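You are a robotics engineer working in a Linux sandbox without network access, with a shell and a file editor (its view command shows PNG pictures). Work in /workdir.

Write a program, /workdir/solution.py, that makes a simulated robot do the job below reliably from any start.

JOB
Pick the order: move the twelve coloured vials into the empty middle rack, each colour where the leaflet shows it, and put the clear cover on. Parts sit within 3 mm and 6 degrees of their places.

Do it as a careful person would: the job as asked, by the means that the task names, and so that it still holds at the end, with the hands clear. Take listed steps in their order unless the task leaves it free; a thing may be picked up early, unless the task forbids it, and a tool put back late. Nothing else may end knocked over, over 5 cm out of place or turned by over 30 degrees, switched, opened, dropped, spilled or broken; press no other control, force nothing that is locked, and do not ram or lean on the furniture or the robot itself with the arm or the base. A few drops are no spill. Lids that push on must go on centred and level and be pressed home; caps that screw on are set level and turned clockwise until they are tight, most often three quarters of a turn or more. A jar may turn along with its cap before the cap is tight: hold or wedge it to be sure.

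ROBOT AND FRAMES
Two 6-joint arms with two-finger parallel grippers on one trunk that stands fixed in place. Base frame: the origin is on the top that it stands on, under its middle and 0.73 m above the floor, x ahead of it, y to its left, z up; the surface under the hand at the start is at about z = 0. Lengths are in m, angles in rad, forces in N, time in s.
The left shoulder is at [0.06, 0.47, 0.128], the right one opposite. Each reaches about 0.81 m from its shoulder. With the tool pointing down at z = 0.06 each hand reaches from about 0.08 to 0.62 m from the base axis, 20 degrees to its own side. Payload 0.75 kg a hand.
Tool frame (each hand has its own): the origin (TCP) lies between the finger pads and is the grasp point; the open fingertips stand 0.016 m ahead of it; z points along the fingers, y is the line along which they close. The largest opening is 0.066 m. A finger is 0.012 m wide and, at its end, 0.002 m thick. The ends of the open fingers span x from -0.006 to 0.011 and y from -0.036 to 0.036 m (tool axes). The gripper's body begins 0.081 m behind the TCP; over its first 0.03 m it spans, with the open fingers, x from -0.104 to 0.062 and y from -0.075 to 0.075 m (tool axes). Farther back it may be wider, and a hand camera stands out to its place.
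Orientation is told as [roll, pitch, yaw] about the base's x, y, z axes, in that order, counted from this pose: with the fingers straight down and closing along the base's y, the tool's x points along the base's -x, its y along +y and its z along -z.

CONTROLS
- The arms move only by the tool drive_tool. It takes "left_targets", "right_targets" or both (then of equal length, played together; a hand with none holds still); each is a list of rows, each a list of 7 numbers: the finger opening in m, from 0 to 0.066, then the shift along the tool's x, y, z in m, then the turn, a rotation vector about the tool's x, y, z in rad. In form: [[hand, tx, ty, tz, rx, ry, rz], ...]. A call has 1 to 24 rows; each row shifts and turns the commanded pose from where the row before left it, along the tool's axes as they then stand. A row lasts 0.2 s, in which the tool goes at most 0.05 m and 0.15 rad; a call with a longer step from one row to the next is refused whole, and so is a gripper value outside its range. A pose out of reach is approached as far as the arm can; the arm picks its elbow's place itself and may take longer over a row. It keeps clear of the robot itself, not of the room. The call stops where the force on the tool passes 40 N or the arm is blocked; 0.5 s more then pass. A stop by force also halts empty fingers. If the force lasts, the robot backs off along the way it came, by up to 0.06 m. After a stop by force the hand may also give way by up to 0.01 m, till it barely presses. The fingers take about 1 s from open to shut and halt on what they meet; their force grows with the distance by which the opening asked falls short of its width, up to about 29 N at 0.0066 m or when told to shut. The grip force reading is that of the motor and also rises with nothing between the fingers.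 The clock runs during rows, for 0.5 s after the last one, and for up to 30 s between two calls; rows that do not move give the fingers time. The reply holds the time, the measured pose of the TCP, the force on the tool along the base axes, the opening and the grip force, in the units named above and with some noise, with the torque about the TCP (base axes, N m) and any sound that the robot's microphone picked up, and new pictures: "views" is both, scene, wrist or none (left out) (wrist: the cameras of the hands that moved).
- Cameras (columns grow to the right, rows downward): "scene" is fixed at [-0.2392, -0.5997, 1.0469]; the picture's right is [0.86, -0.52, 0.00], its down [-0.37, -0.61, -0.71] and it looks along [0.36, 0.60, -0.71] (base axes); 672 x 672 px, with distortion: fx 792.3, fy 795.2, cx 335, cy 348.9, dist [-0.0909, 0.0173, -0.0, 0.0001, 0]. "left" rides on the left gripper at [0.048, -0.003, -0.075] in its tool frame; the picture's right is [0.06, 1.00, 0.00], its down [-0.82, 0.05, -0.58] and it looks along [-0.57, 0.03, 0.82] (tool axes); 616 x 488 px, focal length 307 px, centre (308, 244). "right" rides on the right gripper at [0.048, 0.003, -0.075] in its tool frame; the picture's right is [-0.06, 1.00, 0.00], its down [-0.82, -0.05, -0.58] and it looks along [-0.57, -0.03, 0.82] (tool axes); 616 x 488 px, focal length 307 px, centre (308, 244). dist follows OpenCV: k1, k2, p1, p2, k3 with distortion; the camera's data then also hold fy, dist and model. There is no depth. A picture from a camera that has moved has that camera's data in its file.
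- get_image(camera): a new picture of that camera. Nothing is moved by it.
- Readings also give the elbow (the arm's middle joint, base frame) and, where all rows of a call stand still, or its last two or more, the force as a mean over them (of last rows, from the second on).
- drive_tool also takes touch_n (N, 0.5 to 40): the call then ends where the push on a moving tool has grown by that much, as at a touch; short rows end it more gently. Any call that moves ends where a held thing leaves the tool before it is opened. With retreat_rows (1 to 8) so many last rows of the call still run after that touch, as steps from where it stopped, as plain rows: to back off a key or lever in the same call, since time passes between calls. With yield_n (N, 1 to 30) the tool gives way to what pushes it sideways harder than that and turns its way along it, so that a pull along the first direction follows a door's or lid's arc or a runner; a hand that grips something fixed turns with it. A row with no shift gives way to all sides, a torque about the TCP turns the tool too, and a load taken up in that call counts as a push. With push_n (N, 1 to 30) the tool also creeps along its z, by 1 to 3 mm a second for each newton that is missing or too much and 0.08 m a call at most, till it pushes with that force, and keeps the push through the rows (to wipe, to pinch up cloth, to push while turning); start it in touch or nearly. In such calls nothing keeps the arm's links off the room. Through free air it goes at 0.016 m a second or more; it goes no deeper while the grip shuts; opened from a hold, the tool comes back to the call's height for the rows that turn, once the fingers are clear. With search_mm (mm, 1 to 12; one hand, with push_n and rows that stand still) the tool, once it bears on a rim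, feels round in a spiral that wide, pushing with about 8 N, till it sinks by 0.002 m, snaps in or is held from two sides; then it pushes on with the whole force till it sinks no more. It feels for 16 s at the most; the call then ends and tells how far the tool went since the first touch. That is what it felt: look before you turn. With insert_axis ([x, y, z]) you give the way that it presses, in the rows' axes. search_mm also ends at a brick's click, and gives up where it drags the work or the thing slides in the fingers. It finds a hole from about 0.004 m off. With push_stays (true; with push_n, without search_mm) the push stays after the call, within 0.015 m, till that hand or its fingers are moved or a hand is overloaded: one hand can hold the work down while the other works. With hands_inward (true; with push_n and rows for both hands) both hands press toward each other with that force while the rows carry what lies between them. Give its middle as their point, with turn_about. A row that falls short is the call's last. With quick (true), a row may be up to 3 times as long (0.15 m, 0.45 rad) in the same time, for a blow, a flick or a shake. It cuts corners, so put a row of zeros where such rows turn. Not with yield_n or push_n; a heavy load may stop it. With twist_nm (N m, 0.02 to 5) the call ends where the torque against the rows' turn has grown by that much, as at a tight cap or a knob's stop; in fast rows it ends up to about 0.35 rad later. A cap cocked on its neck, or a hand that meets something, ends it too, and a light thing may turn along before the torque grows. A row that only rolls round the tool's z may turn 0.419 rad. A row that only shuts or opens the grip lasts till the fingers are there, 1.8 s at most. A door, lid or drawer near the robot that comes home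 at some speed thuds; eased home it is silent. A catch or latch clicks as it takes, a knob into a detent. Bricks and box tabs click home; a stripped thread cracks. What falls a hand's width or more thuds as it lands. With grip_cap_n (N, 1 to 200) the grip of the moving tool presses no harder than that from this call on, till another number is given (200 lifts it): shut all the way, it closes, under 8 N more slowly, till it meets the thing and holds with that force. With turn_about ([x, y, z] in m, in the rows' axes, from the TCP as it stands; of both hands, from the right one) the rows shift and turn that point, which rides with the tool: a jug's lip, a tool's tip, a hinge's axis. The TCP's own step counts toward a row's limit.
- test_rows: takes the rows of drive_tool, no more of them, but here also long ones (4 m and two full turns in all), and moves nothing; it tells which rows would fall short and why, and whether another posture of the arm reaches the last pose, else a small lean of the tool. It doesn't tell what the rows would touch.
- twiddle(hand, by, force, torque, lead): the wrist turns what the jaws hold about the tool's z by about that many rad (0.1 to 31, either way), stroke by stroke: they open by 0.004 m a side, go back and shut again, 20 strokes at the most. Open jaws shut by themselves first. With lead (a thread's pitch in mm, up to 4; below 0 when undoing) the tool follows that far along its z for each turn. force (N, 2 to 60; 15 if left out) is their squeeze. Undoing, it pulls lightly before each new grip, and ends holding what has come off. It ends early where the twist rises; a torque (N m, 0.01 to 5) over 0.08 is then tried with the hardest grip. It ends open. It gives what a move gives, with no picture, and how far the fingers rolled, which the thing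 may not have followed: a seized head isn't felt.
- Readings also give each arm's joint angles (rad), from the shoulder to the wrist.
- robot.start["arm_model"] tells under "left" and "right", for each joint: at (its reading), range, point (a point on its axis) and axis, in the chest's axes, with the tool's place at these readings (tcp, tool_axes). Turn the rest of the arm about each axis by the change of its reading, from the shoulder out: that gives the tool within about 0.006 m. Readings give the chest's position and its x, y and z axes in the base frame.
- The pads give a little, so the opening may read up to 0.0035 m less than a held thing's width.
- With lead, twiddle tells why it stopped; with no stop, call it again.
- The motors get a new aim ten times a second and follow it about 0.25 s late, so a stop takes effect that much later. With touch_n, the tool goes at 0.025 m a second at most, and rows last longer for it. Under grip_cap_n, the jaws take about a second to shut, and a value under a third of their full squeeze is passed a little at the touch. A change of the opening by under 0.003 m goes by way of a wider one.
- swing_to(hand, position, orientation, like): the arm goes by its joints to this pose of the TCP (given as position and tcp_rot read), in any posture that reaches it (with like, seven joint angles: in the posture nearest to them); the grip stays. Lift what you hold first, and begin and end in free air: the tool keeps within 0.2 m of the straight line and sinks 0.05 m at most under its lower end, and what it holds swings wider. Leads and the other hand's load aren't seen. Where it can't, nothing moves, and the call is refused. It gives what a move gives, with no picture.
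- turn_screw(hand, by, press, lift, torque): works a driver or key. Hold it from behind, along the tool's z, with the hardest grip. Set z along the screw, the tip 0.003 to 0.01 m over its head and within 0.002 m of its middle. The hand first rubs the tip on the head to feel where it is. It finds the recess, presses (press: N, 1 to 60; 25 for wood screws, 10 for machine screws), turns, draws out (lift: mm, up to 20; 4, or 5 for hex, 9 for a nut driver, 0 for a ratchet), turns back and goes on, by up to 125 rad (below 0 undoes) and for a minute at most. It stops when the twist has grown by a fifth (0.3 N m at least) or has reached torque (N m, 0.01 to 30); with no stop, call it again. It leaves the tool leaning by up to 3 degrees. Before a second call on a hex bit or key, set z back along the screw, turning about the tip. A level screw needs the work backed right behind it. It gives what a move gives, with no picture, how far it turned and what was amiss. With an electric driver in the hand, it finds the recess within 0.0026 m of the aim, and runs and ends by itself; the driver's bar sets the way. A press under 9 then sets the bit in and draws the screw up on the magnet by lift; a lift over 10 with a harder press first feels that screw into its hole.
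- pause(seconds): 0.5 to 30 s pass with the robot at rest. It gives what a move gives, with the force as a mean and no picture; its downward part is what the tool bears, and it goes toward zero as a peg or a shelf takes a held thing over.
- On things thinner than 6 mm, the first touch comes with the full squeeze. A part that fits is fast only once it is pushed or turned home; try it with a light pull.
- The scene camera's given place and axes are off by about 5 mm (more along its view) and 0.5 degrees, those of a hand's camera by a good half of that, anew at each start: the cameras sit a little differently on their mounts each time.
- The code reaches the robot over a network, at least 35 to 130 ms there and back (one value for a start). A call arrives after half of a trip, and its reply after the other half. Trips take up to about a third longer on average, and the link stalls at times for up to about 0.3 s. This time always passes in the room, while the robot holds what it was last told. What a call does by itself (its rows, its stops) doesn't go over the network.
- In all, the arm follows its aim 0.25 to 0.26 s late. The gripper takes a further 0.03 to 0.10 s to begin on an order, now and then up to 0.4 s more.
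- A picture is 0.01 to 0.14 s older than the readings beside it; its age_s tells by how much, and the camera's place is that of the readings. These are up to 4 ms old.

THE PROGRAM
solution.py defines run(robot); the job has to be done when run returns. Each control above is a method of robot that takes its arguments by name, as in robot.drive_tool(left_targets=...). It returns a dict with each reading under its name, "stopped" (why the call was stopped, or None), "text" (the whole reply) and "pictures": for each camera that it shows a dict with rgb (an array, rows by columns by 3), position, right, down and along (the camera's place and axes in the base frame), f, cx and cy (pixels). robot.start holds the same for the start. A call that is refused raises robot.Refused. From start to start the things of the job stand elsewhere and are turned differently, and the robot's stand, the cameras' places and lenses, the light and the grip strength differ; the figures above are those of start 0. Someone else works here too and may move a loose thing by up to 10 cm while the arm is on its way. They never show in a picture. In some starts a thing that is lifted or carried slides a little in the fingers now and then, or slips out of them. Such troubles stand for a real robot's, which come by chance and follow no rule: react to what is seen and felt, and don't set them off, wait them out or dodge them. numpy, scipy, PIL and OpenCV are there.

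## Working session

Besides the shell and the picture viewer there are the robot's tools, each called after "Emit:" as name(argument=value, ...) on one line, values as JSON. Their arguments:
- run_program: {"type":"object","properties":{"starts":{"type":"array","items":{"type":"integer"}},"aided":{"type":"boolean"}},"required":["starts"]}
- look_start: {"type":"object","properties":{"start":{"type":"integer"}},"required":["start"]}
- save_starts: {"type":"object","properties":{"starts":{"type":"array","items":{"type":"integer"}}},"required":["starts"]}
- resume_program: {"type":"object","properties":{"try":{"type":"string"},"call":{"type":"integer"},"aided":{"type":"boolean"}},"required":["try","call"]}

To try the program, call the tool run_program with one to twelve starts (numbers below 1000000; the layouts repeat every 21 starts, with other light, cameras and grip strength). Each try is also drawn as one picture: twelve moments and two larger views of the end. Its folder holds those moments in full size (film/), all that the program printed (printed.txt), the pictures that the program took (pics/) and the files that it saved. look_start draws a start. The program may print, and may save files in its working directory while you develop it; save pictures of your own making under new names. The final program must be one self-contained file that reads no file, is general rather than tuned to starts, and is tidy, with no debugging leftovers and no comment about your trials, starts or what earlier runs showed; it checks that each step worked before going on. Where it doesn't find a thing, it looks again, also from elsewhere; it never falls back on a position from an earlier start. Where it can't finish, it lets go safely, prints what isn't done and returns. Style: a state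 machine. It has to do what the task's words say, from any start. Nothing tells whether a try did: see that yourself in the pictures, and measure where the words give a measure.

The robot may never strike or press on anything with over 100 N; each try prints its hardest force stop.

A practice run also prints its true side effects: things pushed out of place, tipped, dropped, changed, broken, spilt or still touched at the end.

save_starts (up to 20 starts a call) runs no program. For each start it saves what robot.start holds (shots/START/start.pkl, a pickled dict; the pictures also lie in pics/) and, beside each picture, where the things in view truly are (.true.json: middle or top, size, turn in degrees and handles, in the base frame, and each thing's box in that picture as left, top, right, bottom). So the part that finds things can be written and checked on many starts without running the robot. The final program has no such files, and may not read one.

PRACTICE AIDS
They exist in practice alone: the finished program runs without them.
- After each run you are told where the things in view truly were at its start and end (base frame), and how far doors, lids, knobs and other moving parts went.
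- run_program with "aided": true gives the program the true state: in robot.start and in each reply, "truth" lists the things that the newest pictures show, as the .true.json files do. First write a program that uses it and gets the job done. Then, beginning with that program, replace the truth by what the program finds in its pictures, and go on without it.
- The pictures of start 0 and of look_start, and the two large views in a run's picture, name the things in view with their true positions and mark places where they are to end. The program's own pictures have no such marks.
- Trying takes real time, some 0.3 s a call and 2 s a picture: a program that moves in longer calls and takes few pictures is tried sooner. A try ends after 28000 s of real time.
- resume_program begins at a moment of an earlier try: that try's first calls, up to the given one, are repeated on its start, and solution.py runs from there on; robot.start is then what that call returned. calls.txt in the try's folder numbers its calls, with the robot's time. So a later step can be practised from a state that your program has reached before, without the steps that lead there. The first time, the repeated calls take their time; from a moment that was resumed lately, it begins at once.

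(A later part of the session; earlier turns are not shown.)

Emit:
run_program(starts=[105,107,108,109,111,112,114,115,116,117,120,121], aided=true)

```text
start 105: the program ran to its end; ended at 1652 s after 942 calls; force stops 0; side effects: none; picture: runs/016_start105/film.png
truly, at the start (base frame, m): red capped vial middle [0.433, 0.291, 0.024], turned -55.0 degrees; black capped vial middle [0.35, 0.335, 0.035], turned -76.0 degrees; green capped vial middle [0.449, 0.23, 0.006], turned 87.0 degrees; yellow capped vial middle [0.323, 0.275, 0.035], turned -68.0 degrees; yellow capped vial middle [0.257, 0.335, 0.035], turned -139.0 degrees; green capped vial middle [0.131, 0.345, 0.006], turned -92.0 degrees; red capped vial middle [0.18, 0.414, 0.024], turned 42.0 degrees; black capped vial middle [0.203, 0.245, 0.035], turned -88.0 degrees; black capped vial middle [0.375, -0.032, 0.032], turned -75.0 degrees; red capped vial middle [0.363, -0.187, 0.032], turned 175.0 degrees; green capped vial middle [0.309, 0.0, 0.032], turned 124.0 degrees; yellow capped vial middle [0.386, 0.019, 0.032], turned 111.0 degrees; clear rack cover middle [0.2, -0.083, 0.038], turned -29.0 degrees; white capped vial middle [0.35, -0.065, 0.035], turned -94.0 degrees; white capped vial middle [0.323, -0.095, 0.035], turned -132.0 degrees; white capped vial middle [0.377, -0.065, 0.035], turned -35.0 degrees
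truly, at the end (base frame, m): red capped vial middle [0.317, 0.135, 0.035], turned -73.0 degrees; black capped vial middle [0.263, 0.076, 0.035], turned -16.0 degrees; green capped vial middle [0.263, 0.106, 0.035], turned -30.0 degrees; yellow capped vial middle [0.317, 0.105, 0.035], turned -10.0 degrees; yellow capped vial middle [0.29, 0.045, 0.035], turned -97.0 degrees; green capped vial middle [0.29, 0.136, 0.035], turned -152.0 degrees; red capped vial middle [0.289, 0.076, 0.035], turned -34.0 degrees; black capped vial middle [0.29, 0.105, 0.035], turned -119.0 degrees; black capped vial middle [0.263, 0.046, 0.035], turned -125.0 degrees; red capped vial middle [0.317, 0.046, 0.035], turned 158.0 degrees; green capped vial middle [0.317, 0.075, 0.035], turned 118.0 degrees; yellow capped vial middle [0.263, 0.136, 0.035], turned 142.0 degrees; clear rack cover middle [0.289, 0.091, 0.053], turned -90.0 degrees; yellow towel middle [0.245, -0.376, 0.027], its own corners [[0.169, -0.305, 0.007], [0.253, -0.398, 0.003], [0.308, -0.494, 0.003], [0.19, -0.336, 0.027]], 21% lying open; white capped vial middle [0.23, 0.334, 0.035], turned -101.0 degrees; white capped vial middle [0.322, 0.335, 0.035], turned -152.0 degrees
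TAKE: the thing to take is not where it was
The order is picked and covered.

start 107: the program ran to its end; ended at 1021 s after 542 calls; force stops 0; side effects: none; picture: runs/016_start107/film.png
truly, at the start (base frame, m): red capped vial middle [0.427, 0.105, 0.035], turned -118.0 degrees; black capped vial middle [0.4, 0.135, 0.035], turned -76.0 degrees; green capped vial middle [0.4, 0.045, 0.035], turned -134.0 degrees; yellow capped vial middle [0.373, 0.075, 0.035], turned -68.0 degrees; yellow capped vial middle [0.307, 0.135, 0.035], turned -139.0 degrees; green capped vial middle [0.28, 0.105, 0.035], turned -71.0 degrees; red capped vial middle [0.213, 0.189, 0.032], turned 86.0 degrees; black capped vial middle [0.253, 0.045, 0.035], turned -88.0 degrees; black capped vial middle [0.486, -0.215, 0.024], turned -148.0 degrees; red capped vial middle [0.288, -0.398, 0.032], turned 159.0 degrees; green capped vial middle [0.382, -0.444, 0.006], turned 4.0 degrees; yellow capped vial middle [0.327, -0.318, 0.032], turned -83.0 degrees; clear rack cover middle [0.245, -0.295, 0.038], turned 100.0 degrees; white capped vial middle [0.373, 0.045, 0.035], turned -81.0 degrees; white capped vial middle [0.373, -0.325, 0.035], turned -36.0 degrees; white capped vial middle [0.373, -0.295, 0.035], turned -132.0 degrees
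truly, at the end (base frame, m): red capped vial middle [0.367, -0.065, 0.035], turned -54.0 degrees; black capped vial middle [0.313, -0.125, 0.035], turned -120.0 degrees; green capped vial middle [0.313, -0.095, 0.035], turned -123.0 degrees; yellow capped vial middle [0.367, -0.094, 0.035], turned -55.0 degrees; yellow capped vial middle [0.312, -0.065, 0.035], turned -21.0 degrees; green capped vial middle [0.339, -0.064, 0.035], turned -106.0 degrees; red capped vial middle [0.34, -0.125, 0.035], turned -5.0 degrees; black capped vial middle [0.34, -0.095, 0.035], turned -83.0 degrees; black capped vial middle [0.313, -0.155, 0.035], turned -131.0 degrees; red capped vial middle [0.367, -0.155, 0.035], turned -125.0 degrees; green capped vial middle [0.367, -0.125, 0.035], turned -78.0 degrees; yellow capped vial middle [0.34, -0.155, 0.035], turned -114.0 degrees; clear rack cover middle [0.341, -0.11, 0.053], turned 90.0 degrees; yellow towel middle [0.295, -0.576, 0.027], its own corners [[0.219, -0.506, 0.007], [0.303, -0.598, 0.003], [0.358, -0.694, 0.003], [0.24, -0.536, 0.027]], 21% lying open; white capped vial middle [0.4, -0.355, 0.035], turned -145.0 degrees; white capped vial middle [0.373, -0.325, 0.035], turned -36.0 degrees
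The order is picked and covered.

start 108: the simulator could not run this start; take another

start 109: the program ran to its end; ended at 1125 s after 612 calls; force stops 0; side effects: none; picture: runs/016_start109/film.png
truly, at the start (base frame, m): red capped vial middle [0.41, 0.25, 0.032], turned -3.0 degrees; black capped vial middle [0.35, 0.285, 0.035], turned -76.0 degrees; green capped vial middle [0.402, 0.165, 0.032], turned -85.0 degrees; yellow capped vial middle [0.323, 0.225, 0.035], turned -68.0 degrees; yellow capped vial middle [0.257, 0.285, 0.035], turned -139.0 degrees; green capped vial middle [0.131, 0.262, 0.006], turned -89.0 degrees; red capped vial middle [0.19, 0.374, 0.006], turned -4.0 degrees; black capped vial middle [0.203, 0.195, 0.035], turned -88.0 degrees; black capped vial middle [0.446, -0.144, 0.02], turned -162.0 degrees; green capped vial middle [0.318, -0.072, 0.032], turned 137.0 degrees; yellow capped vial middle [0.419, -0.215, 0.032], turned -161.0 degrees; clear rack cover middle [0.213, -0.121, 0.038], turned 161.0 degrees; white capped vial middle [0.35, -0.115, 0.035], turned -94.0 degrees; white capped vial middle [0.377, -0.115, 0.035], turned -35.0 degrees; white capped vial middle [0.377, -0.145, 0.035], turned -51.0 degrees; white capped vial middle [0.323, -0.145, 0.035], turned -132.0 degrees
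truly, at the end (base frame, m): red capped vial middle [0.29, 0.025, 0.035], turned -4.0 degrees; black capped vial middle [0.29, 0.055, 0.035], turned -77.0 degrees; green capped vial middle [0.263, 0.055, 0.035], turned -173.0 degrees; yellow capped vial middle [0.317, 0.054, 0.035], turned -113.0 degrees; yellow capped vial middle [0.263, 0.085, 0.035], turned -96.0 degrees; green capped vial middle [0.29, 0.085, 0.035], turned -129.0 degrees; red capped vial middle [0.317, 0.085, 0.035], turned 145.0 degrees; black capped vial middle [0.264, 0.025, 0.035], turned -102.0 degrees; black capped vial middle [0.263, -0.005, 0.035], turned 124.0 degrees; red capped vial middle [0.317, -0.006, 0.035], turned -10.0 degrees; green capped vial middle [0.317, 0.025, 0.035], turned 152.0 degrees; yellow capped vial middle [0.29, -0.006, 0.035], turned 169.0 degrees; clear rack cover middle [0.29, 0.039, 0.053], turned -90.0 degrees; yellow towel middle [0.245, -0.426, 0.027], its own corners [[0.169, -0.355, 0.007], [0.253, -0.448, 0.003], [0.308, -0.544, 0.003], [0.19, -0.386, 0.027]], 21% lying open; white capped vial middle [0.229, 0.285, 0.035], turned -101.0 degrees; white capped vial middle [0.322, 0.285, 0.035], turned -152.0 degrees
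The order is picked and covered.

start 111: the program ran to its end; ended at 819 s after 515 calls; force stops 0; side effects: none; picture: runs/016_start111/film.png
truly, at the start (base frame, m): red capped vial middle [0.459, 0.156, 0.032], turned -28.0 degrees; black capped vial middle [0.4, 0.235, 0.035], turned -76.0 degrees; green capped vial middle [0.4, 0.145, 0.035], turned -134.0 degrees; yellow capped vial middle [0.373, 0.175, 0.035], turned -68.0 degrees; yellow capped vial middle [0.307, 0.235, 0.035], turned -139.0 degrees; green capped vial middle [0.215, 0.191, 0.032], turned 118.0 degrees; red capped vial middle [0.249, 0.285, 0.032], turned -86.0 degrees; black capped vial middle [0.253, 0.145, 0.035], turned -88.0 degrees; black capped vial middle [0.51, -0.274, 0.024], turned 110.0 degrees; red capped vial middle [0.367, -0.131, 0.032], turned -143.0 degrees; green capped vial middle [0.373, -0.165, 0.035], turned -145.0 degrees; yellow capped vial middle [0.431, -0.043, 0.032], turned 164.0 degrees; clear rack cover middle [0.261, -0.184, 0.038], turned -6.0 degrees; white capped vial middle [0.373, 0.205, 0.035], turned -121.0 degrees; white capped vial middle [0.373, 0.235, 0.035], turned -152.0 degrees; white capped vial middle [0.307, 0.205, 0.035], turned -99.0 degrees
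truly, at the end (base frame, m): red capped vial middle [0.367, 0.035, 0.035], turned -89.0 degrees; black capped vial middle [0.313, -0.026, 0.035], turned -37.0 degrees; green capped vial middle [0.34, 0.034, 0.035], turned -86.0 degrees; yellow capped vial middle [0.367, 0.005, 0.035], turned -113.0 degrees; yellow capped vial middle [0.313, 0.035, 0.035], turned -97.0 degrees; green capped vial middle [0.313, 0.005, 0.035], turned 121.0 degrees; red capped vial middle [0.34, -0.026, 0.035], turned -84.0 degrees; black capped vial middle [0.34, 0.005, 0.035], turned -86.0 degrees; black capped vial middle [0.313, -0.056, 0.035], turned 98.0 degrees; red capped vial middle [0.368, -0.056, 0.035], turned -145.0 degrees; green capped vial middle [0.367, -0.026, 0.035], turned -39.0 degrees; yellow capped vial middle [0.34, -0.056, 0.035], turned 166.0 degrees; clear rack cover middle [0.341, -0.01, 0.053], turned 90.0 degrees; yellow towel middle [0.295, -0.475, 0.027], its own corners [[0.219, -0.405, 0.007], [0.303, -0.498, 0.003], [0.358, -0.594, 0.003], [0.24, -0.436, 0.027]], 21% lying open; white capped vial middle [0.28, 0.235, 0.035], turned -101.0 degrees; white capped vial middle [0.253, 0.204, 0.035], turned -134.0 degrees
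The order is picked and covered.

start 112: the simulator could not run this start; take another

start 114: the program ran to its end; ended at 863 s after 493 calls; force stops 0; side effects: none; picture: runs/016_start114/film.png
truly, at the start (base frame, m): red capped vial middle [0.494, 0.115, 0.024], turned 59.0 degrees; black capped vial middle [0.4, 0.185, 0.035], turned -76.0 degrees; green capped vial middle [0.4, 0.095, 0.035], turned -134.0 degrees; yellow capped vial middle [0.373, 0.125, 0.035], turned -68.0 degrees; yellow capped vial middle [0.307, 0.185, 0.035], turned -139.0 degrees; green capped vial middle [0.218, 0.215, 0.032], turned 41.0 degrees; red capped vial middle [0.215, 0.184, 0.032], turned 24.0 degrees; black capped vial middle [0.253, 0.095, 0.035], turned -88.0 degrees; black capped vial middle [0.434, -0.364, 0.032], turned -48.0 degrees; red capped vial middle [0.334, -0.274, 0.032], turned -123.0 degrees; green capped vial middle [0.384, -0.181, 0.032], turned -180.0 degrees; yellow capped vial middle [0.431, -0.117, 0.032], turned -32.0 degrees; clear rack cover middle [0.236, -0.252, 0.038], turned -82.0 degrees; white capped vial middle [0.28, 0.095, 0.035], turned -64.0 degrees; white capped vial middle [0.28, 0.125, 0.035], turned -25.0 degrees; white capped vial middle [0.307, 0.125, 0.035], turned -66.0 degrees
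truly, at the end (base frame, m): red capped vial middle [0.368, -0.015, 0.035], turned 29.0 degrees; black capped vial middle [0.313, -0.075, 0.035], turned -93.0 degrees; green capped vial middle [0.34, -0.015, 0.035], turned -102.0 degrees; yellow capped vial middle [0.367, -0.045, 0.035], turned -83.0 degrees; yellow capped vial middle [0.313, -0.014, 0.035], turned -101.0 degrees; green capped vial middle [0.313, -0.045, 0.035], turned 56.0 degrees; red capped vial middle [0.34, -0.075, 0.035], turned -80.0 degrees; black capped vial middle [0.34, -0.045, 0.035], turned -87.0 degrees; black capped vial middle [0.313, -0.105, 0.035], turned -60.0 degrees; red capped vial middle [0.367, -0.105, 0.035], turned -50.0 degrees; green capped vial middle [0.367, -0.075, 0.035], turned 180.0 degrees; yellow capped vial middle [0.34, -0.105, 0.035], turned -79.0 degrees; clear rack cover middle [0.341, -0.06, 0.053], turned -90.0 degrees; yellow towel middle [0.295, -0.525, 0.027], its own corners [[0.219, -0.455, 0.007], [0.303, -0.548, 0.003], [0.358, -0.644, 0.003], [0.24, -0.486, 0.027]], 21% lying open; white capped vial middle [0.4, -0.305, 0.035], turned -145.0 degrees; white capped vial middle [0.373, -0.275, 0.035], turned -36.0 degrees
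The order is picked and covered.

start 115: the program ran to its end; ended at 1974 s after 1108 calls; force stops 0; side effects: none; picture: runs/016_start115/film.png
truly, at the start (base frame, m): red capped vial middle [0.377, 0.305, 0.035], turned -118.0 degrees; black capped vial middle [0.35, 0.335, 0.035], turned -76.0 degrees; green capped vial middle [0.35, 0.245, 0.035], turned -134.0 degrees; yellow capped vial middle [0.323, 0.275, 0.035], turned -68.0 degrees; yellow capped vial middle [0.257, 0.335, 0.035], turned -139.0 degrees; green capped vial middle [0.131, 0.334, 0.006], turned 83.0 degrees; red capped vial middle [0.209, 0.371, 0.032], turned 179.0 degrees; black capped vial middle [0.203, 0.245, 0.035], turned -88.0 degrees; black capped vial middle [0.419, -0.133, 0.032], turned 154.0 degrees; red capped vial middle [0.263, -0.126, 0.032], turned 137.0 degrees; green capped vial middle [0.275, -0.015, 0.032], turned 30.0 degrees; yellow capped vial middle [0.389, 0.06, 0.032], turned 39.0 degrees; clear rack cover middle [0.163, -0.163, 0.036], turned -92.0 degrees; yellow towel middle [0.245, -0.376, 0.027], its own corners [[0.169, -0.306, 0.007], [0.253, -0.398, 0.003], [0.308, -0.494, 0.003], [0.19, -0.336, 0.027]], 21% lying open; white capped vial middle [0.323, 0.335, 0.035], turned -152.0 degrees; white capped vial middle [0.323, 0.305, 0.035], turned -122.0 degrees
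truly, at the end (base frame, m): red capped vial middle [0.317, 0.135, 0.035], turned -124.0 degrees; black capped vial middle [0.263, 0.075, 0.035], turned -3.0 degrees; green capped vial middle [0.29, 0.135, 0.035], turned -88.0 degrees; yellow capped vial middle [0.317, 0.105, 0.035], turned -24.0 degrees; yellow capped vial middle [0.263, 0.135, 0.035], turned 172.0 degrees; green capped vial middle [0.262, 0.105, 0.035], turned 11.0 degrees; red capped vial middle [0.29, 0.075, 0.035], turned 124.0 degrees; black capped vial middle [0.29, 0.105, 0.035], turned -87.0 degrees; black capped vial middle [0.263, 0.045, 0.035], turned -173.0 degrees; red capped vial middle [0.317, 0.045, 0.035], turned 153.0 degrees; green capped vial middle [0.317, 0.075, 0.035], turned 0.0 degrees; yellow capped vial middle [0.29, 0.045, 0.035], turned 83.0 degrees; clear rack cover middle [0.291, 0.091, 0.053], turned -90.0 degrees; yellow towel middle [0.245, -0.376, 0.027], its own corners [[0.169, -0.306, 0.007], [0.253, -0.398, 0.003], [0.308, -0.494, 0.003], [0.19, -0.336, 0.027]], 21% lying open; white capped vial middle [0.23, 0.335, 0.035], turned -101.0 degrees; white capped vial middle [0.323, 0.336, 0.035], turned -152.0 degrees
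TAKE: the left arm falls short
TAKE: the left arm falls short
TAKE: the thing to take is not where it was
The order is picked and covered.

start 116: the simulator could not run this start; take another

start 117: the program did not end by itself; ended at 312 s after 237 calls; force stops 0; side effects: none; picture: runs/016_start117/film.png
truly, at the start (base frame, m): red capped vial middle [0.482, 0.341, 0.024], turned -56.0 degrees; black capped vial middle [0.4, 0.335, 0.035], turned -76.0 degrees; green capped vial middle [0.4, 0.245, 0.035], turned -134.0 degrees; yellow capped vial middle [0.373, 0.275, 0.035], turned -68.0 degrees; yellow capped vial middle [0.307, 0.335, 0.035], turned -139.0 degrees; green capped vial middle [0.195, 0.325, 0.024], turned 86.0 degrees; red capped vial middle [0.215, 0.375, 0.032], turned -23.0 degrees; black capped vial middle [0.253, 0.245, 0.035], turned -88.0 degrees; black capped vial middle [0.46, 0.031, 0.032], turned -12.0 degrees; red capped vial middle [0.336, -0.054, 0.032], turned 28.0 degrees; green capped vial middle [0.346, 0.0, 0.032], turned -19.0 degrees; yellow capped vial middle [0.424, 0.05, 0.032], turned 9.0 degrees; clear rack cover middle [0.212, -0.124, 0.038], turned 117.0 degrees; yellow towel middle [0.295, -0.376, 0.027], its own corners [[0.219, -0.306, 0.007], [0.303, -0.398, 0.003], [0.358, -0.494, 0.003], [0.24, -0.336, 0.027]], 21% lying open; white capped vial middle [0.253, 0.305, 0.035], turned -134.0 degrees; white capped vial middle [0.28, 0.335, 0.035], turned -101.0 degrees
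truly, at the end (base frame, m): red capped vial middle [0.367, 0.135, 0.035], turned -82.0 degrees; black capped vial middle [0.4, 0.335, 0.035], turned -76.0 degrees; green capped vial middle [0.34, 0.134, 0.035], turned -88.0 degrees; yellow capped vial middle [0.367, 0.104, 0.035], turned 173.0 degrees; green capped vial middle [0.195, 0.325, 0.024], turned 86.0 degrees; red capped vial middle [0.34, 0.074, 0.035], turned -125.0 degrees; black capped vial middle [0.253, 0.245, 0.035], turned -88.0 degrees; black capped vial middle [0.34, 0.104, 0.035], turned 49.0 degrees; red capped vial middle [0.367, 0.044, 0.035], turned -6.0 degrees; green capped vial middle [0.367, 0.074, 0.035], turned -51.0 degrees; yellow capped vial middle [0.424, 0.05, 0.032], turned 9.0 degrees; clear rack cover middle [0.212, -0.124, 0.038], turned 116.0 degrees; twelve well dispatch rack middle [0.34, 0.089, 0.021], turned -90.0 degrees; picking board middle [0.34, 0.09, 0.007], turned -90.0 degrees; white capped vial middle [0.4, -0.065, 0.035], turned -94.0 degrees; white capped vial middle [0.427, -0.065, 0.035], turned -35.0 degrees

start 120: the program ran to its end; ended at 986 s after 551 calls; force stops 0; side effects: none; picture: runs/016_start120/film.png
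truly, at the start (base frame, m): red capped vial middle [0.459, 0.158, 0.032], turned 70.0 degrees; black capped vial middle [0.4, 0.185, 0.035], turned -76.0 degrees; green capped vial middle [0.4, 0.095, 0.035], turned -134.0 degrees; yellow capped vial middle [0.373, 0.125, 0.035], turned -68.0 degrees; yellow capped vial middle [0.307, 0.185, 0.035], turned -139.0 degrees; green capped vial middle [0.214, 0.2, 0.032], turned 69.0 degrees; red capped vial middle [0.253, 0.185, 0.035], turned -105.0 degrees; black capped vial middle [0.223, 0.082, 0.032], turned 5.0 degrees; black capped vial middle [0.5, -0.248, 0.007], turned 73.0 degrees; red capped vial middle [0.384, -0.173, 0.032], turned 150.0 degrees; green capped vial middle [0.348, -0.162, 0.032], turned 73.0 degrees; yellow capped vial middle [0.503, -0.329, 0.024], turned -65.0 degrees; clear rack cover middle [0.248, -0.267, 0.038], turned 142.0 degrees; white capped vial middle [0.307, 0.155, 0.035], turned -99.0 degrees; white capped vial middle [0.307, 0.125, 0.035], turned -66.0 degrees; white capped vial middle [0.28, 0.125, 0.035], turned -25.0 degrees
truly, at the end (base frame, m): red capped vial middle [0.34, -0.076, 0.035], turned 153.0 degrees; black capped vial middle [0.34, -0.045, 0.035], turned -101.0 degrees; green capped vial middle [0.34, -0.015, 0.035], turned -103.0 degrees; yellow capped vial middle [0.367, -0.046, 0.035], turned -115.0 degrees; yellow capped vial middle [0.313, -0.015, 0.035], turned -46.0 degrees; green capped vial middle [0.313, -0.046, 0.035], turned 79.0 degrees; red capped vial middle [0.367, -0.015, 0.035], turned -122.0 degrees; black capped vial middle [0.313, -0.105, 0.035], turned -11.0 degrees; red capped vial middle [0.367, -0.106, 0.035], turned -179.0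 degrees; green capped vial middle [0.367, -0.075, 0.035], turned 168.0 degrees; yellow capped vial middle [0.34, -0.106, 0.035], turned -64.0 degrees; clear rack cover middle [0.34, -0.06, 0.053], turned -90.0 degrees; yellow towel middle [0.295, -0.525, 0.027], its own corners [[0.219, -0.455, 0.007], [0.303, -0.548, 0.003], [0.358, -0.644, 0.003], [0.24, -0.486, 0.027]], 21% lying open; white capped vial middle [0.4, -0.305, 0.035], turned -145.0 degrees; white capped vial middle [0.373, -0.275, 0.035], turned -36.0 degrees; white capped vial middle [0.427, -0.305, 0.035], turned -31.0 degrees
The order is picked and covered.

start 121: the simulator could not run this start; take another
```

```bash
cd /workdir; ls runs/ | grep 016; for s in 117 108 112 116 121; do echo "== $s"; ls runs/016_start$s 2>/dev/null | tr '\n' ' '; cat runs/016_start$s/printed.txt 2>/dev/null | tail -5; tail -3 runs/016_start$s/out.txt 2>/dev/null | cut -c1-200; done; dmesg 2>/dev/null | tail -5; free -m; cat /sys/fs/cgroup/memory.max /sys/fs/cgroup/memory.peak /sys/fs/cgroup/memory.events 2>/dev/null; for s in 105 107 109 111 114 115 120; do tail -1 runs/016_start$s/out.txt; done; df -h /workdir | tail -1; du -sh runs
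```

```text
016_start105
016_start107
016_start108
016_start109
016_start111
016_start112
016_start114
016_start115
016_start116
016_start117
016_start120
016_start121
== 117
calls.txt film film.png out.txt pics printed.txt solution.py    creep r [ 0.3  0.   0.5  0.8  0.5 -0.3 -1.1  2.2  0.6 -0.1 -1.3 -1.2  0.8  1.2  1.1] t [ 1.5  0.6 -0.3 -1.  -1.  -0.2  0.6  0.9  0.5  0.3  0.5  0.2 -0.4 -0.4 -0.6] z [30. 27. 26. 25. 25. 25. 21. 20
   creep r [-0.3 -0.6 -0.9 -0.1  0.6] t [ 0.7  0.2 -1.3 -0.1 -0.3] z [-10.  -9.  -9.  -5.   0.] F [-2. -2. -3. -4. -3.]
   fit pic 57 0.55 step [-0.  -0.1  0.2  0.8  0.3 -0. ] tilt 0.1 err(tool) [ 0.6 -0.6 -0.2] true tilt 0
== 108
out.txt pics printed.txt solution.py    creep r [ 0.7 -1.7 -0.6  1.4  1.   0.  -0.8  0.  -0.4  0.3 -0. ] t [-0.2  1.   1.2  1.  -0.7 -1.4  0.2  0.2  0.8 -0.1 -0. ] z [31. 26. 23. 20. 19. 16. 12.  9.  6.  3. -1.] F [4. 0. 1. 3. 1. 3. 2. 2
   creep r [-1.3 -0.2  0.7 -0.1  1.6] t [-0.1 -1.5 -0.2  0.1  0.3] z [-12.  -9.  -3.  -1.   4.] F [-4. -5. -3. -5. -3.]
   fit pic 61 0.55 step [ 0.1 -0.   0.2  0.4  0.5  0. ] tilt 0.0 err(tool) [-0.1 -0.  -0.2] true tilt 0
== 112
out.txt pics printed.txt solution.py    votes black 0.59 1
CHOOSE call 472 t 758.8 real 1614
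CHECK_RACK call 472 t 758.8 real 1614
== 116
out.txt pics printed.txt solution.py    held pic 64 0.77 step [-0.1 -0.2  0.4 -1.5 -3.8  0. ] tilt 0.7 err(tool) [ 0.3  0.8 -0.6] true tilt 1 
   -> INSERT left 1 [ 31.7 184.8 113.6] well 8 val -0.1 beta -0.0 hold [ 1.   0.1 10.4] tool [-26.   44.9  66.4] q [-1.1  0.8  1.   0.1  1.3 -1. ]
INSERT call 334 t 468.1 real 825
== 121
out.txt pics printed.txt solution.py    creep r [-1.1  0.4  0.6 -0.6  0.5 -0.5 -0.7 -0.4  0.4  0.5  0.5] t [ 0.3 -0.1 -0.7 -0.7  0.3  0.2  0.2  0.2  0.1 -0.   0.1] z [28. 26. 22. 17. 16. 12. 10.  6.  3.  2.  0.] F [4. 3. 3. 0. 4. 3. 2. 2
   creep r [-2.1 -1.1  0.8 -0.   0.1] t [ 0.4 -0.5 -0.3 -0.4 -0.5] z [-12. -10.  -8.  -5.   1.] F [-3. -3. -4. -5. -1.]
   fit pic 89 0.73 step [-0.2  0.3 -0.4 -0.4 -3.3  0. ] tilt 0.2 err(tool) [ 0.1 -0.7  0.4] true tilt 0
               total        used        free      shared  buff/cache   available
Mem:            3984         339        3658          13         213        3644
Swap:              0           0           0
END call 942 real 3690 troubles 1
END call 542 real 2318 troubles 0
END call 612 real 2547 troubles 0
END call 515 real 2134 troubles 0
END call 493 real 2170 troubles 0
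END call 1108 real 4643 troubles 3
END call 551 real 2371 troubles 0
/dev/vda        252G  4.9G   77G   7% /
3.3G	runs
```

```bash
cd /workdir && for s in 105 115; do echo "== $s"; grep -n -- "->\|TROUBLE\|^SURVEY" runs/016_start$s/out.txt | grep -v "INSERT" | awk '{print}' | sed -E 's/ +/ /g; s/hold \[[^]]*\] //' | cut -c1-130 | head -60; done
```

```text
== 105
2:SURVEY call 0 t None real 1
5: -> TAKE left 0 [143. 201. 41.1] well 0 val -0.1 beta -0.0 tool [145.9 199.3 53.1] q [-0.5 0.5 1.5 0. 1.1 0.1]
21: -> TAKE left 1 [ 33.2 185. 52.3] well 1 val -1.4 beta -0.0 tool [ 30.9 182.7 64.3] q [-0.7 0.3 1.9 0. 1. 1.8]
37: -> TAKE left 2 [ 19.1 -90. 49.1] well 2 val -0.2 beta -0.0 tool [ 20.7 -92.9 61.1] q [-1.1 0.9 0.8 0. 1.4 0. ]
52: -> TAKE right 0 [ 73.2 -276.9 49. ] well 3 val -0.5 beta 10.0 tool [ 73.2 -275.8 61.4] q [ 0.7 0.4 1.6 0.1 0.9 -0.9]
67: -> TAKE left 2 [-176.8 256.2 6.3] well 4 val -12.2 beta 105.0 tool [-147. 251.2 20.5] q [-1. 0.1 2.3 -0. 1.1 2.3]
77: -> SET_DOWN left 2 [-175.2 257.1 83.3] well 4 val 0.0 beta 105.0 tool [-146.5 251.1 20.7] q [-1. 0.1 2.3 0. 1.1 2.3]
88: -> TAKE left 2 [-176.1 256.1 7.5] well 4 val -11.3 beta 105.0 tool [-146.3 250.9 21.7] q [-1. 0.1 2.3 -0. 1.1 2.3]
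98: -> SET_DOWN left 2 [-176.4 256.5 82.9] well 4 val 0.0 beta 105.0 tool [-145.9 251.3 20.6] q [-1. 0.1 2.3 0. 1.1 2.3]
109: -> TAKE left 2 [-176.2 255.7 7.6] well 4 val -11.2 beta 105.0 tool [-146.4 250.5 21.7] q [-1. 0.1 2.3 -0. 1.1 2.3]
119: -> SET_DOWN left 2 [-177.2 257.6 81.8] well 4 val 0.0 beta 106.0 tool [-146.9 250.8 21. ] q [-1. 0.1 2.3 -0. 1.1 2.3]
130: -> TAKE left 2 [-177.2 257.2 7.7] well 4 val -11.6 beta 105.0 tool [-147.4 252.5 21.8] q [-1. 0.1 2.3 -0. 1.1 2.3]
140: -> SET_DOWN left 2 [-177.6 258.9 81. ] well 4 val 0.0 beta 105.0 tool [-147.6 252.4 21.1] q [-1. 0.1 2.3 -0. 1.1 2.3]
151: -> TAKE left 2 [-178.2 257.8 7.3] well 4 val -12.0 beta 105.0 tool [-148.4 253.1 21.4] q [-1. 0.1 2.3 -0. 1.1 2.3]
161: -> SET_DOWN left 2 [-177.8 256.6 80.9] well 4 val 0.0 beta 105.0 tool [-148.4 253.5 20.8] q [-1. 0.1 2.3 -0. 1.1 2.3]
172: -> TAKE left 2 [-178.1 258.3 7.3] well 4 val -12.1 beta 105.0 tool [-148.3 253.5 21.4] q [-1. 0.1 2.3 -0. 1.1 2.3]
182: -> SET_DOWN left 2 [-177.5 258.4 81.9] well 4 val 0.0 beta 105.0 tool [-148. 253.3 21.5] q [-1. 0.1 2.3 -0. 1.1 2.3]
193: -> TAKE left 2 [-177.6 256.4 7.6] well 4 val -11.6 beta 105.0 tool [-147.8 251.8 21.7] q [-1. 0.1 2.3 -0. 1.1 2.3]
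203: -> SET_DOWN left 2 [-178.1 259.2 82.2] well 4 val 0.0 beta 105.0 tool [-148.8 251.7 20.7] q [-1. 0.1 2.3 -0. 1.1 2.3]
214: -> TAKE left 2 [-179. 254.9 7.5] well 4 val -11.6 beta 105.0 tool [-149.1 250.4 21.5] q [-1. 0.1 2.3 -0. 1.1 2.3]
224: -> SET_DOWN left 2 [-180.2 256.7 83.8] well 4 val 0.0 beta 105.0 tool [-149.6 250.4 21.1] q [-1. 0.1 2.3 -0. 1.1 2.3]
235: -> TAKE left 2 [-180.1 254.2 7.4] well 4 val -11.7 beta 105.0 tool [-150.2 249.8 21.4] q [-1. 0.1 2.3 -0. 1.1 2.3]
245: -> SET_DOWN left 2 [-181.7 255.6 79.7] well 4 val 0.0 beta 105.0 tool [-149.5 250. 20.2] q [-1. 0.1 2.3 -0. 1.1 2.3]
256: -> TAKE left 2 [-179.8 254.4 7.4] well 4 val -11.7 beta 105.0 tool [-149.8 250.1 21.4] q [-1. 0.1 2.3 -0. 1.1 2.3]
266: -> SET_DOWN left 2 [-180.8 253.5 83.4] well 4 val 0.0 beta 106.0 tool [-149.7 250.3 20.1] q [-1. 0.1 2.3 -0. 1.1 2.3]
277: -> TAKE left 2 [-179.8 254.3 7.4] well 4 val -11.8 beta 105.0 tool [-149.8 250.3 21.4] q [-1. 0.1 2.3 -0. 1.1 2.2]
287: -> SET_DOWN left 2 [-180.3 254.8 81.2] well 4 val 0.0 beta 107.0 tool [-149.8 249.7 21.5] q [-1. 0.1 2.3 -0. 1.1 2.3]
298: -> TAKE left 2 [-180.7 254.6 7.5] well 4 val -11.9 beta 105.0 tool [-150.7 250.5 21.5] q [-1. 0.1 2.3 -0. 1.1 2.2]
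308: -> SET_DOWN left 2 [-181.3 257.4 82.6] well 4 val 0.0 beta 105.0 tool [-150.9 250.7 20.5] q [-1. 0.1 2.3 -0. 1.1 2.2]
319: -> TAKE left 2 [-181.8 254.7 7.2] well 4 val -12.2 beta 105.0 tool [-151.8 250.8 21.2] q [-1. 0.1 2.3 -0. 1.1 2.2]
329: -> SET_DOWN left 2 [-181.4 254.8 81.8] well 4 val 0.0 beta 106.0 tool [-153.1 251.1 20.7] q [-1. 0.1 2.3 -0. 1.1 2.2]
340: -> TAKE left 2 [-183.5 255.1 7.5] well 4 val -13.1 beta 105.0 tool [-153.5 251.3 21.5] q [-1. 0.1 2.3 -0. 1.1 2.2]
350: -> SET_DOWN left 2 [-183.4 255.9 81.3] well 4 val 0.0 beta 105.0 tool [-154. 251.6 20.9] q [-1. 0.1 2.3 -0. 1.1 2.2]
361: -> TAKE left 2 [-183.8 255.9 7.6] well 4 val -13.4 beta -105.0 tool [-147.3 252.5 20. ] q [-0.9 0.1 2.3 -0. 1.1 -0.9]
368: -> SET_DOWN left 2 [-185.5 256.7 80.4] well 4 val -8.2 beta -108.0 tool [-80.3 36.5 27.1] q [-1.1 0.7 1.4 -0.1 1.4 -1. ]
376: -> TAKE left 2 [-117.3 38.5 14.3] well 4 val -4.5 beta 60.0 tool [-126.9 38.2 24.4] q [-1.6 0.4 1.9 0.7 0.9 1.2]
383: -> SET_DOWN left 2 [-117.3 38.7 77.8] well 4 val -3.1 beta 65.0 tool [-114.7 79.6 59. ] q [-1.8 0.5 2.1 1.2 1.3 -2.5]
393: -> TAKE left 2 [-99.2 80.6 49. ] well 4 val -0.1 beta -0.0 tool [-97.5 77.7 61. ] q [-1.2 0.3 1.9 0. 1. -0.1]
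408: -> TAKE left 3 [-86.8 155.1 52. ] well 5 val -2.0 beta 20.0 tool [-87.5 154.4 64.5] q [-1.2 0.2 2. 0.4 1.1 -2.2]
424: -> TAKE left 0 [-110.2 324. 41.1] well 6 val -4.3 beta 30.0 tool [-108.6 321.3 53.2] q [-0.7 0. 2.3 0.2 1.3 -2.8]
443: -> TAKE left 1 [-33. 245. 52.4] well 7 val -1.9 beta -0.0 tool [-30.7 242.6 64.4] q [-0.6 -0. 2.2 0. 1. 0.2]
459: -> TAKE left 1 [ 96. -71. 49.3] well 8 val -0.4 beta 10.0 tool [ 96.8 -71.7 61.7] q [-1. 0.9 0.9 0.1 1.2 -0.1]
474: -> TAKE left 2 [177.2 139.3 6.7] well 9 val -8.5 beta -90.0 tool [161.4 140.2 19.7] q [-0.6 0.7 1.4 0. 1. 2.7]
481: -> SET_DOWN left 2 [175.3 139.8 79.6] well 9 val -7.4 beta -88.0 tool [100.4 1.4 27.9] q [-0.9 0.8 1.1 -0. 1.2 1.1]
489: -> TAKE left 2 [105.3 15.9 14.4] well 9 val -5.1 beta -52.0 tool [106.8 21.4 27.1] q [-0.6 0.7 1.5 -0.8 0.9 1.8]
497: -> SET_DOWN left 2 [103.7 14.3 82. ] well 9 val -3.5 beta -52.0 tool [-228.2 116.8 47.4] q [-1.1 0.5 1.9 -0.6 1.5 -0.5]
508: -> TAKE left 2 [-240.2 121.2 41.1] well 9 val -0.8 beta -0.0 tool [-240.2 117.9 53.1] q [-1.6 0.1 2.1 0. 0.9 0. ]
524: -> TAKE left 3 [ 60. 245. 52.1] well 10 val -2.5 beta 20.0 tool [ 59.1 245.5 64.5] q [-0.4 0. 2.2 -0. 0.6 0.2]
540: -> TAKE right 3 [ 85.1 -122. 48.9] well 11 val -1.1 beta 10.0 tool [ 85. -120.8 61.3] q [ 0.9 0.8 1. 0. 1.1 -0.6]
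581: -> TAKE left None [ -90. -173.1 7.7] well 11 val -0.7 beta 10.0 tool [ -88.8 -173.6 68.6] q [-1.4 1. 0.7 0.2 1.4 -0.8]
584: TROUBLE Trouble('the thing to take is not where it was')
586:SURVEY call 876 t 1505.1 real 3410
589: -> TAKE right None [ -94.1 -182.5 8.1] well 11 val -0.9 beta 20.0 tool [ -93.4 -182.9 69. ] q [ 1.1 0.5 1.6 0.3 1.1 -1.7]
== 115
2:SURVEY call 0 t None real 1
5: -> TAKE left 0 [ 87.2 215.1 52.2] well 0 val -1.2 beta -0.0 tool [ 89.5 212.8 64.2] q [-0.5 0.3 1.8 -0. 1. 0.3]
21: -> TAKE left 1 [ 33.3 185.1 52.2] well 1 val -1.5 beta -0.0 tool [ 30.9 182.8 64.2] q [-0.6 0.2 1.9 -0. 1. 1.7]
37: -> TAKE left 2 [ -14.9 -105. 49. ] well 2 val -0.1 beta -0.0 tool [ -13.2 -107.8 61. ] q [-1.1 0.9 0.9 -0. 1.4 -0.1]
52: -> TAKE right 0 [ -26.9 -216.1 49.1] well 3 val -0.4 beta 10.0 tool [ -26.3 -215.1 61.4] q [ 1. 0.4 1.8 -0. 0.8 -0. ]
67: -> TAKE left 2 [-176.7 244. 6.6] well 4 val -10.6 beta 105.0 tool [-146.7 239.5 20.5] q [-1. 0.1 2.3 -0.1 1.1 2.2]
77: -> SET_DOWN left 2 [-175.7 243.9 80.8] well 4 val 0.0 beta 106.0 tool [-146.5 239.7 20.2] q [-0.9 0.1 2.3 -0.1 1.1 2.2]
88: -> TAKE left 2 [-176. 242.9 7.3] well 4 val -10.0 beta 105.0 tool [-146. 238.6 21.2] q [-1. 0.1 2.3 -0.1 1.1 2.2]
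98: -> SET_DOWN left 2 [-176.8 243. 81.9] well 4 val 0.0 beta 106.0 tool [-146. 239. 20.] q [-0.9 0.1 2.3 -0.1 1.1 2.2]
109: -> TAKE left 2 [-177.8 242.7 7.4] well 4 val -10.2 beta 105.0 tool [-147.7 238.9 21.3] q [-1. 0.1 2.3 -0.1 1.1 2.2]
119: -> SET_DOWN left 2 [-177.2 244.1 81.2] well 4 val 0.0 beta 105.0 tool [-147.1 239.1 19.8] q [-0.9 0.1 2.3 -0.1 1.1 2.2]
130: -> TAKE left 2 [-178.1 243.1 7.3] well 4 val -10.4 beta 105.0 tool [-147.9 239.6 21.2] q [-0.9 0.1 2.3 -0.1 1.1 2.2]
140: -> SET_DOWN left 2 [-178.5 243.1 80.9] well 4 val 0.0 beta 105.0 tool [-148.9 239.7 20.4] q [-1. 0.1 2.3 -0.1 1.1 2.2]
151: -> TAKE left 2 [-177.7 242.5 7.2] well 4 val -10.4 beta 105.0 tool [-147.6 239.1 21. ] q [-0.9 0.1 2.3 -0.1 1.1 2.2]
161: -> SET_DOWN left 2 [-178.1 243.8 81.8] well 4 val 0.0 beta 105.0 tool [-148. 239.5 20.2] q [-0.9 0.1 2.3 -0.1 1.1 2.2]
172: -> TAKE left 2 [-178.9 241.3 7.2] well 4 val -10.4 beta 105.0 tool [-148.8 238.1 21.1] q [-1. 0.1 2.3 -0.1 1.1 2.2]
182: -> SET_DOWN left 2 [-179. 241. 81.6] well 4 val 0.0 beta 106.0 tool [-148.3 238.6 19.8] q [-0.9 0.1 2.3 -0.1 1.1 2.2]
193: -> TAKE left 2 [-179.3 241. 7.2] well 4 val -10.5 beta 105.0 tool [-149.1 238.3 21.1] q [-0.9 0.1 2.3 -0.1 1.1 2.2]
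203: -> SET_DOWN left 2 [-179.1 242.6 81.9] well 4 val 0.0 beta 106.0 tool [-148.2 238.4 20.7] q [-0.9 0.1 2.3 -0.1 1.1 2.2]
214: -> TAKE left 2 [-179.7 242.2 7.5] well 4 val -10.6 beta 105.0 tool [-149.4 239.8 21.3] q [-0.9 0.1 2.3 -0.1 1.1 2.2]
224: -> SET_DOWN left 2 [-179.8 242.1 81.5] well 4 val 0.0 beta 105.0 tool [-149.9 240. 20.5] q [-0.9 0.1 2.3 -0.1 1.1 2.2]
235: -> TAKE left 2 [-180. 242.2 7.3] well 4 val -10.7 beta 105.0 tool [-149.8 239.7 21.1] q [-0.9 0.1 2.3 -0.1 1.1 2.2]
245: -> SET_DOWN left 2 [-180. 241.8 82.6] well 4 val 0.0 beta 105.0 tool [-149.9 240.6 19.8] q [-0.9 0.1 2.3 -0.1 1.1 2.2]
256: -> TAKE left 2 [-181.1 242.1 7.1] well 4 val -11.1 beta 105.0 tool [-150.8 240.2 20.9] q [-0.9 0.1 2.3 -0.1 1.1 2.2]
266: -> SET_DOWN left 2 [-181.9 241.9 82.5] well 4 val 0.0 beta 105.0 tool [-151.5 240.8 19.2] q [-0.9 0.1 2.3 -0.1 1.1 2.2]
277: -> TAKE left 2 [-181.7 240.8 7. ] well 4 val -11.1 beta 105.0 tool [-151.3 239.4 20.9] q [-0.9 0.1 2.3 -0.1 1.1 2.1]
287: -> SET_DOWN left 2 [-182.1 240. 82.3] well 4 val 0.0 beta 105.0 tool [-150.6 240.1 19.9] q [-0.9 0.1 2.3 -0.1 1.1 2.2]
298: -> TAKE left 2 [-182.2 241.4 7.1] well 4 val -11.2 beta 105.0 tool [-151.9 240.3 20.9] q [-0.9 0.1 2.3 -0.1 1.1 2.1]
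308: -> SET_DOWN left 2 [-182.3 241.9 83. ] well 4 val 0.0 beta 105.0 tool [-152.1 240.8 20.3] q [-0.9 0.1 2.3 -0.1 1.1 2.1]
319: -> TAKE left 2 [-182.6 241.1 7.5] well 4 val -11.0 beta 105.0 tool [-152.2 240.3 21.3] q [-0.9 0.1 2.3 -0.1 1.1 2.1]
329: -> SET_DOWN left 2 [-181.8 241.6 81.1] well 4 val 0.0 beta 106.0 tool [-151. 240.4 20.4] q [-0.9 0.1 2.3 -0.1 1.1 2.2]
340: -> TAKE left 2 [-183.3 240.9 7.3] well 4 val -11.2 beta 105.0 tool [-152.9 240.1 21.1] q [-0.9 0.1 2.3 -0.1 1.1 2.1]
350: -> SET_DOWN left 2 [-183.6 241.7 82.7] well 4 val 0.0 beta 106.0 tool [-151.9 240.5 20.4] q [-0.9 0.1 2.3 -0.1 1.1 2.2]
361: -> TAKE left 2 [-183.2 240.6 7.4] well 4 val -11.1 beta 105.0 tool [-152.9 240.1 21.2] q [-0.9 0.1 2.3 -0.1 1.1 2.1]
371: -> SET_DOWN left 2 [-184.1 241. 82.6] well 4 val 0.0 beta 105.0 tool [-153.4 240.4 19.5] q [-0.9 0.1 2.3 -0.1 1.1 2.1]
382: -> TAKE left 2 [-184. 241.5 7.2] well 4 val -11.5 beta 105.0 tool [-153.7 241. 21. ] q [-0.9 0.1 2.3 -0.1 1.1 2.1]
392: -> SET_DOWN left 2 [-183.9 241.3 83.3] well 4 val 0.0 beta 105.0 tool [-152.2 241.8 20.6] q [-0.9 0.1 2.3 -0.1 1.1 2.1]
403: -> TAKE left 2 [-183.5 242.4 7.3] well 4 val -11.5 beta 105.0 tool [-153.2 241.7 21.1] q [-0.9 0.1 2.3 -0.1 1.1 2.1]
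413: -> SET_DOWN left 2 [-184.2 243.6 81.7] well 4 val 0.0 beta 105.0 tool [-153.8 242.3 20. ] q [-0.9 0.1 2.3 -0.1 1.1 2.1]
424: -> TAKE left 2 [-184.1 242.7 7.2] well 4 val -11.6 beta 105.0 tool [-153.8 242. 21. ] q [-0.9 0.1 2.3 -0.1 1.1 2.1]
434: -> SET_DOWN left 2 [-184.7 245.1 82.5] well 4 val 0.0 beta 105.0 tool [-153.6 242. 20. ] q [-0.9 0.1 2.3 -0.1 1.1 2.1]
445: -> TAKE left 2 [-184.6 244.4 7.3] well 4 val -11.8 beta 105.0 tool [-154.2 243.6 21.1] q [-0.9 0.1 2.3 -0.1 1.1 2.1]
455: -> SET_DOWN left 2 [-184.9 245.1 82.3] well 4 val 0.0 beta 105.0 tool [-154.2 243.8 20.8] q [-0.9 0.1 2.3 -0.1 1.1 2.1]
466: -> TAKE left 2 [-185. 246.8 7.5] well 4 val -12.1 beta 105.0 tool [-154.7 245.9 21.2] q [-0.9 0.1 2.3 -0.1 1.1 2.1]
476: -> SET_DOWN left 2 [-185.8 248.2 81.8] well 4 val 0.0 beta 106.0 tool [-155.3 246.1 20.8] q [-0.9 0.1 2.3 -0.1 1.1 2.2]
487: -> TAKE left 2 [-185.6 247.2 7.6] well 4 val -12.2 beta 105.0 tool [-155.3 246.4 21.3] q [-0.9 0.1 2.3 -0.1 1.1 2.1]
497: -> SET_DOWN left 2 [-185.7 246.2 82.4] well 4 val 0.0 beta 104.0 tool [-155.9 246.8 20.2] q [-0.9 0.1 2.4 -0.1 1.1 2.1]
508: -> TAKE left 2 [-185.4 245.1 7.8] well 4 val -11.8 beta 105.0 tool [-155. 244.6 21.5] q [-0.9 0.1 2.3 -0.1 1.1 2.1]
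518: -> SET_DOWN left 2 [-186.3 247.5 81.8] well 4 val 0.0 beta 105.0 tool [-155.9 244.5 20.9] q [-0.9 0.1 2.4 -0.1 1.1 2.1]
529: -> TAKE left 2 [-186.4 244.7 8.6] well 4 val -11.0 beta 52.0 tool [-197.1 241.3 16.8] q [-2. 0.2 2.4 0.5 1.2 0.8]
533: TROUBLE OutOfReach('the left arm falls short')
536: -> TAKE left 2 [-188.7 245. 8.8] well 4 val -11.5 beta 105.0 tool [-158.3 244.3 22.5] q [-0.9 0.1 2.3 -0.1 1.1 2.1]
546: -> SET_DOWN left 2 [-184.6 245.1 83.2] well 4 val 0.0 beta 105.0 tool [-157.7 244.6 22.3] q [-0.9 0.1 2.4 -0.1 1.1 2.1]
557: -> TAKE left 2 [-187.8 244.1 10.4] well 4 val -9.5 beta -52.0 tool [-193.1 240. 22.6] q [-1.9 0.2 2.4 0.5 1.2 -2.3]
561: TROUBLE OutOfReach('the left arm falls short')
564: -> TAKE left 2 [-193.1 243.5 10. ] well 4 val -11.5 beta 105.0 tool [-162.7 243.7 23.7] q [-0.9 0.1 2.4 -0.1 1.1 2.1]
570: TROUBLE Trouble('the thing to take is not where it was')
572:SURVEY call 723 t 1347.0 real 3253
579: -> TAKE left 2 [ 59.9 154.9 52.1] well 4 val -2.0 beta 10.0 tool [ 60.7 154.1 64.5] q [-0.6 0.3 1.9 -0.1 0.8 0.2]
595: -> TAKE left 3 [-86.9 155. 52.2] well 5 val -2.0 beta 20.0 tool [-87.6 154.3 64.6] q [-1.2 0.2 2.1 0.3 1.1 -2.2]
```

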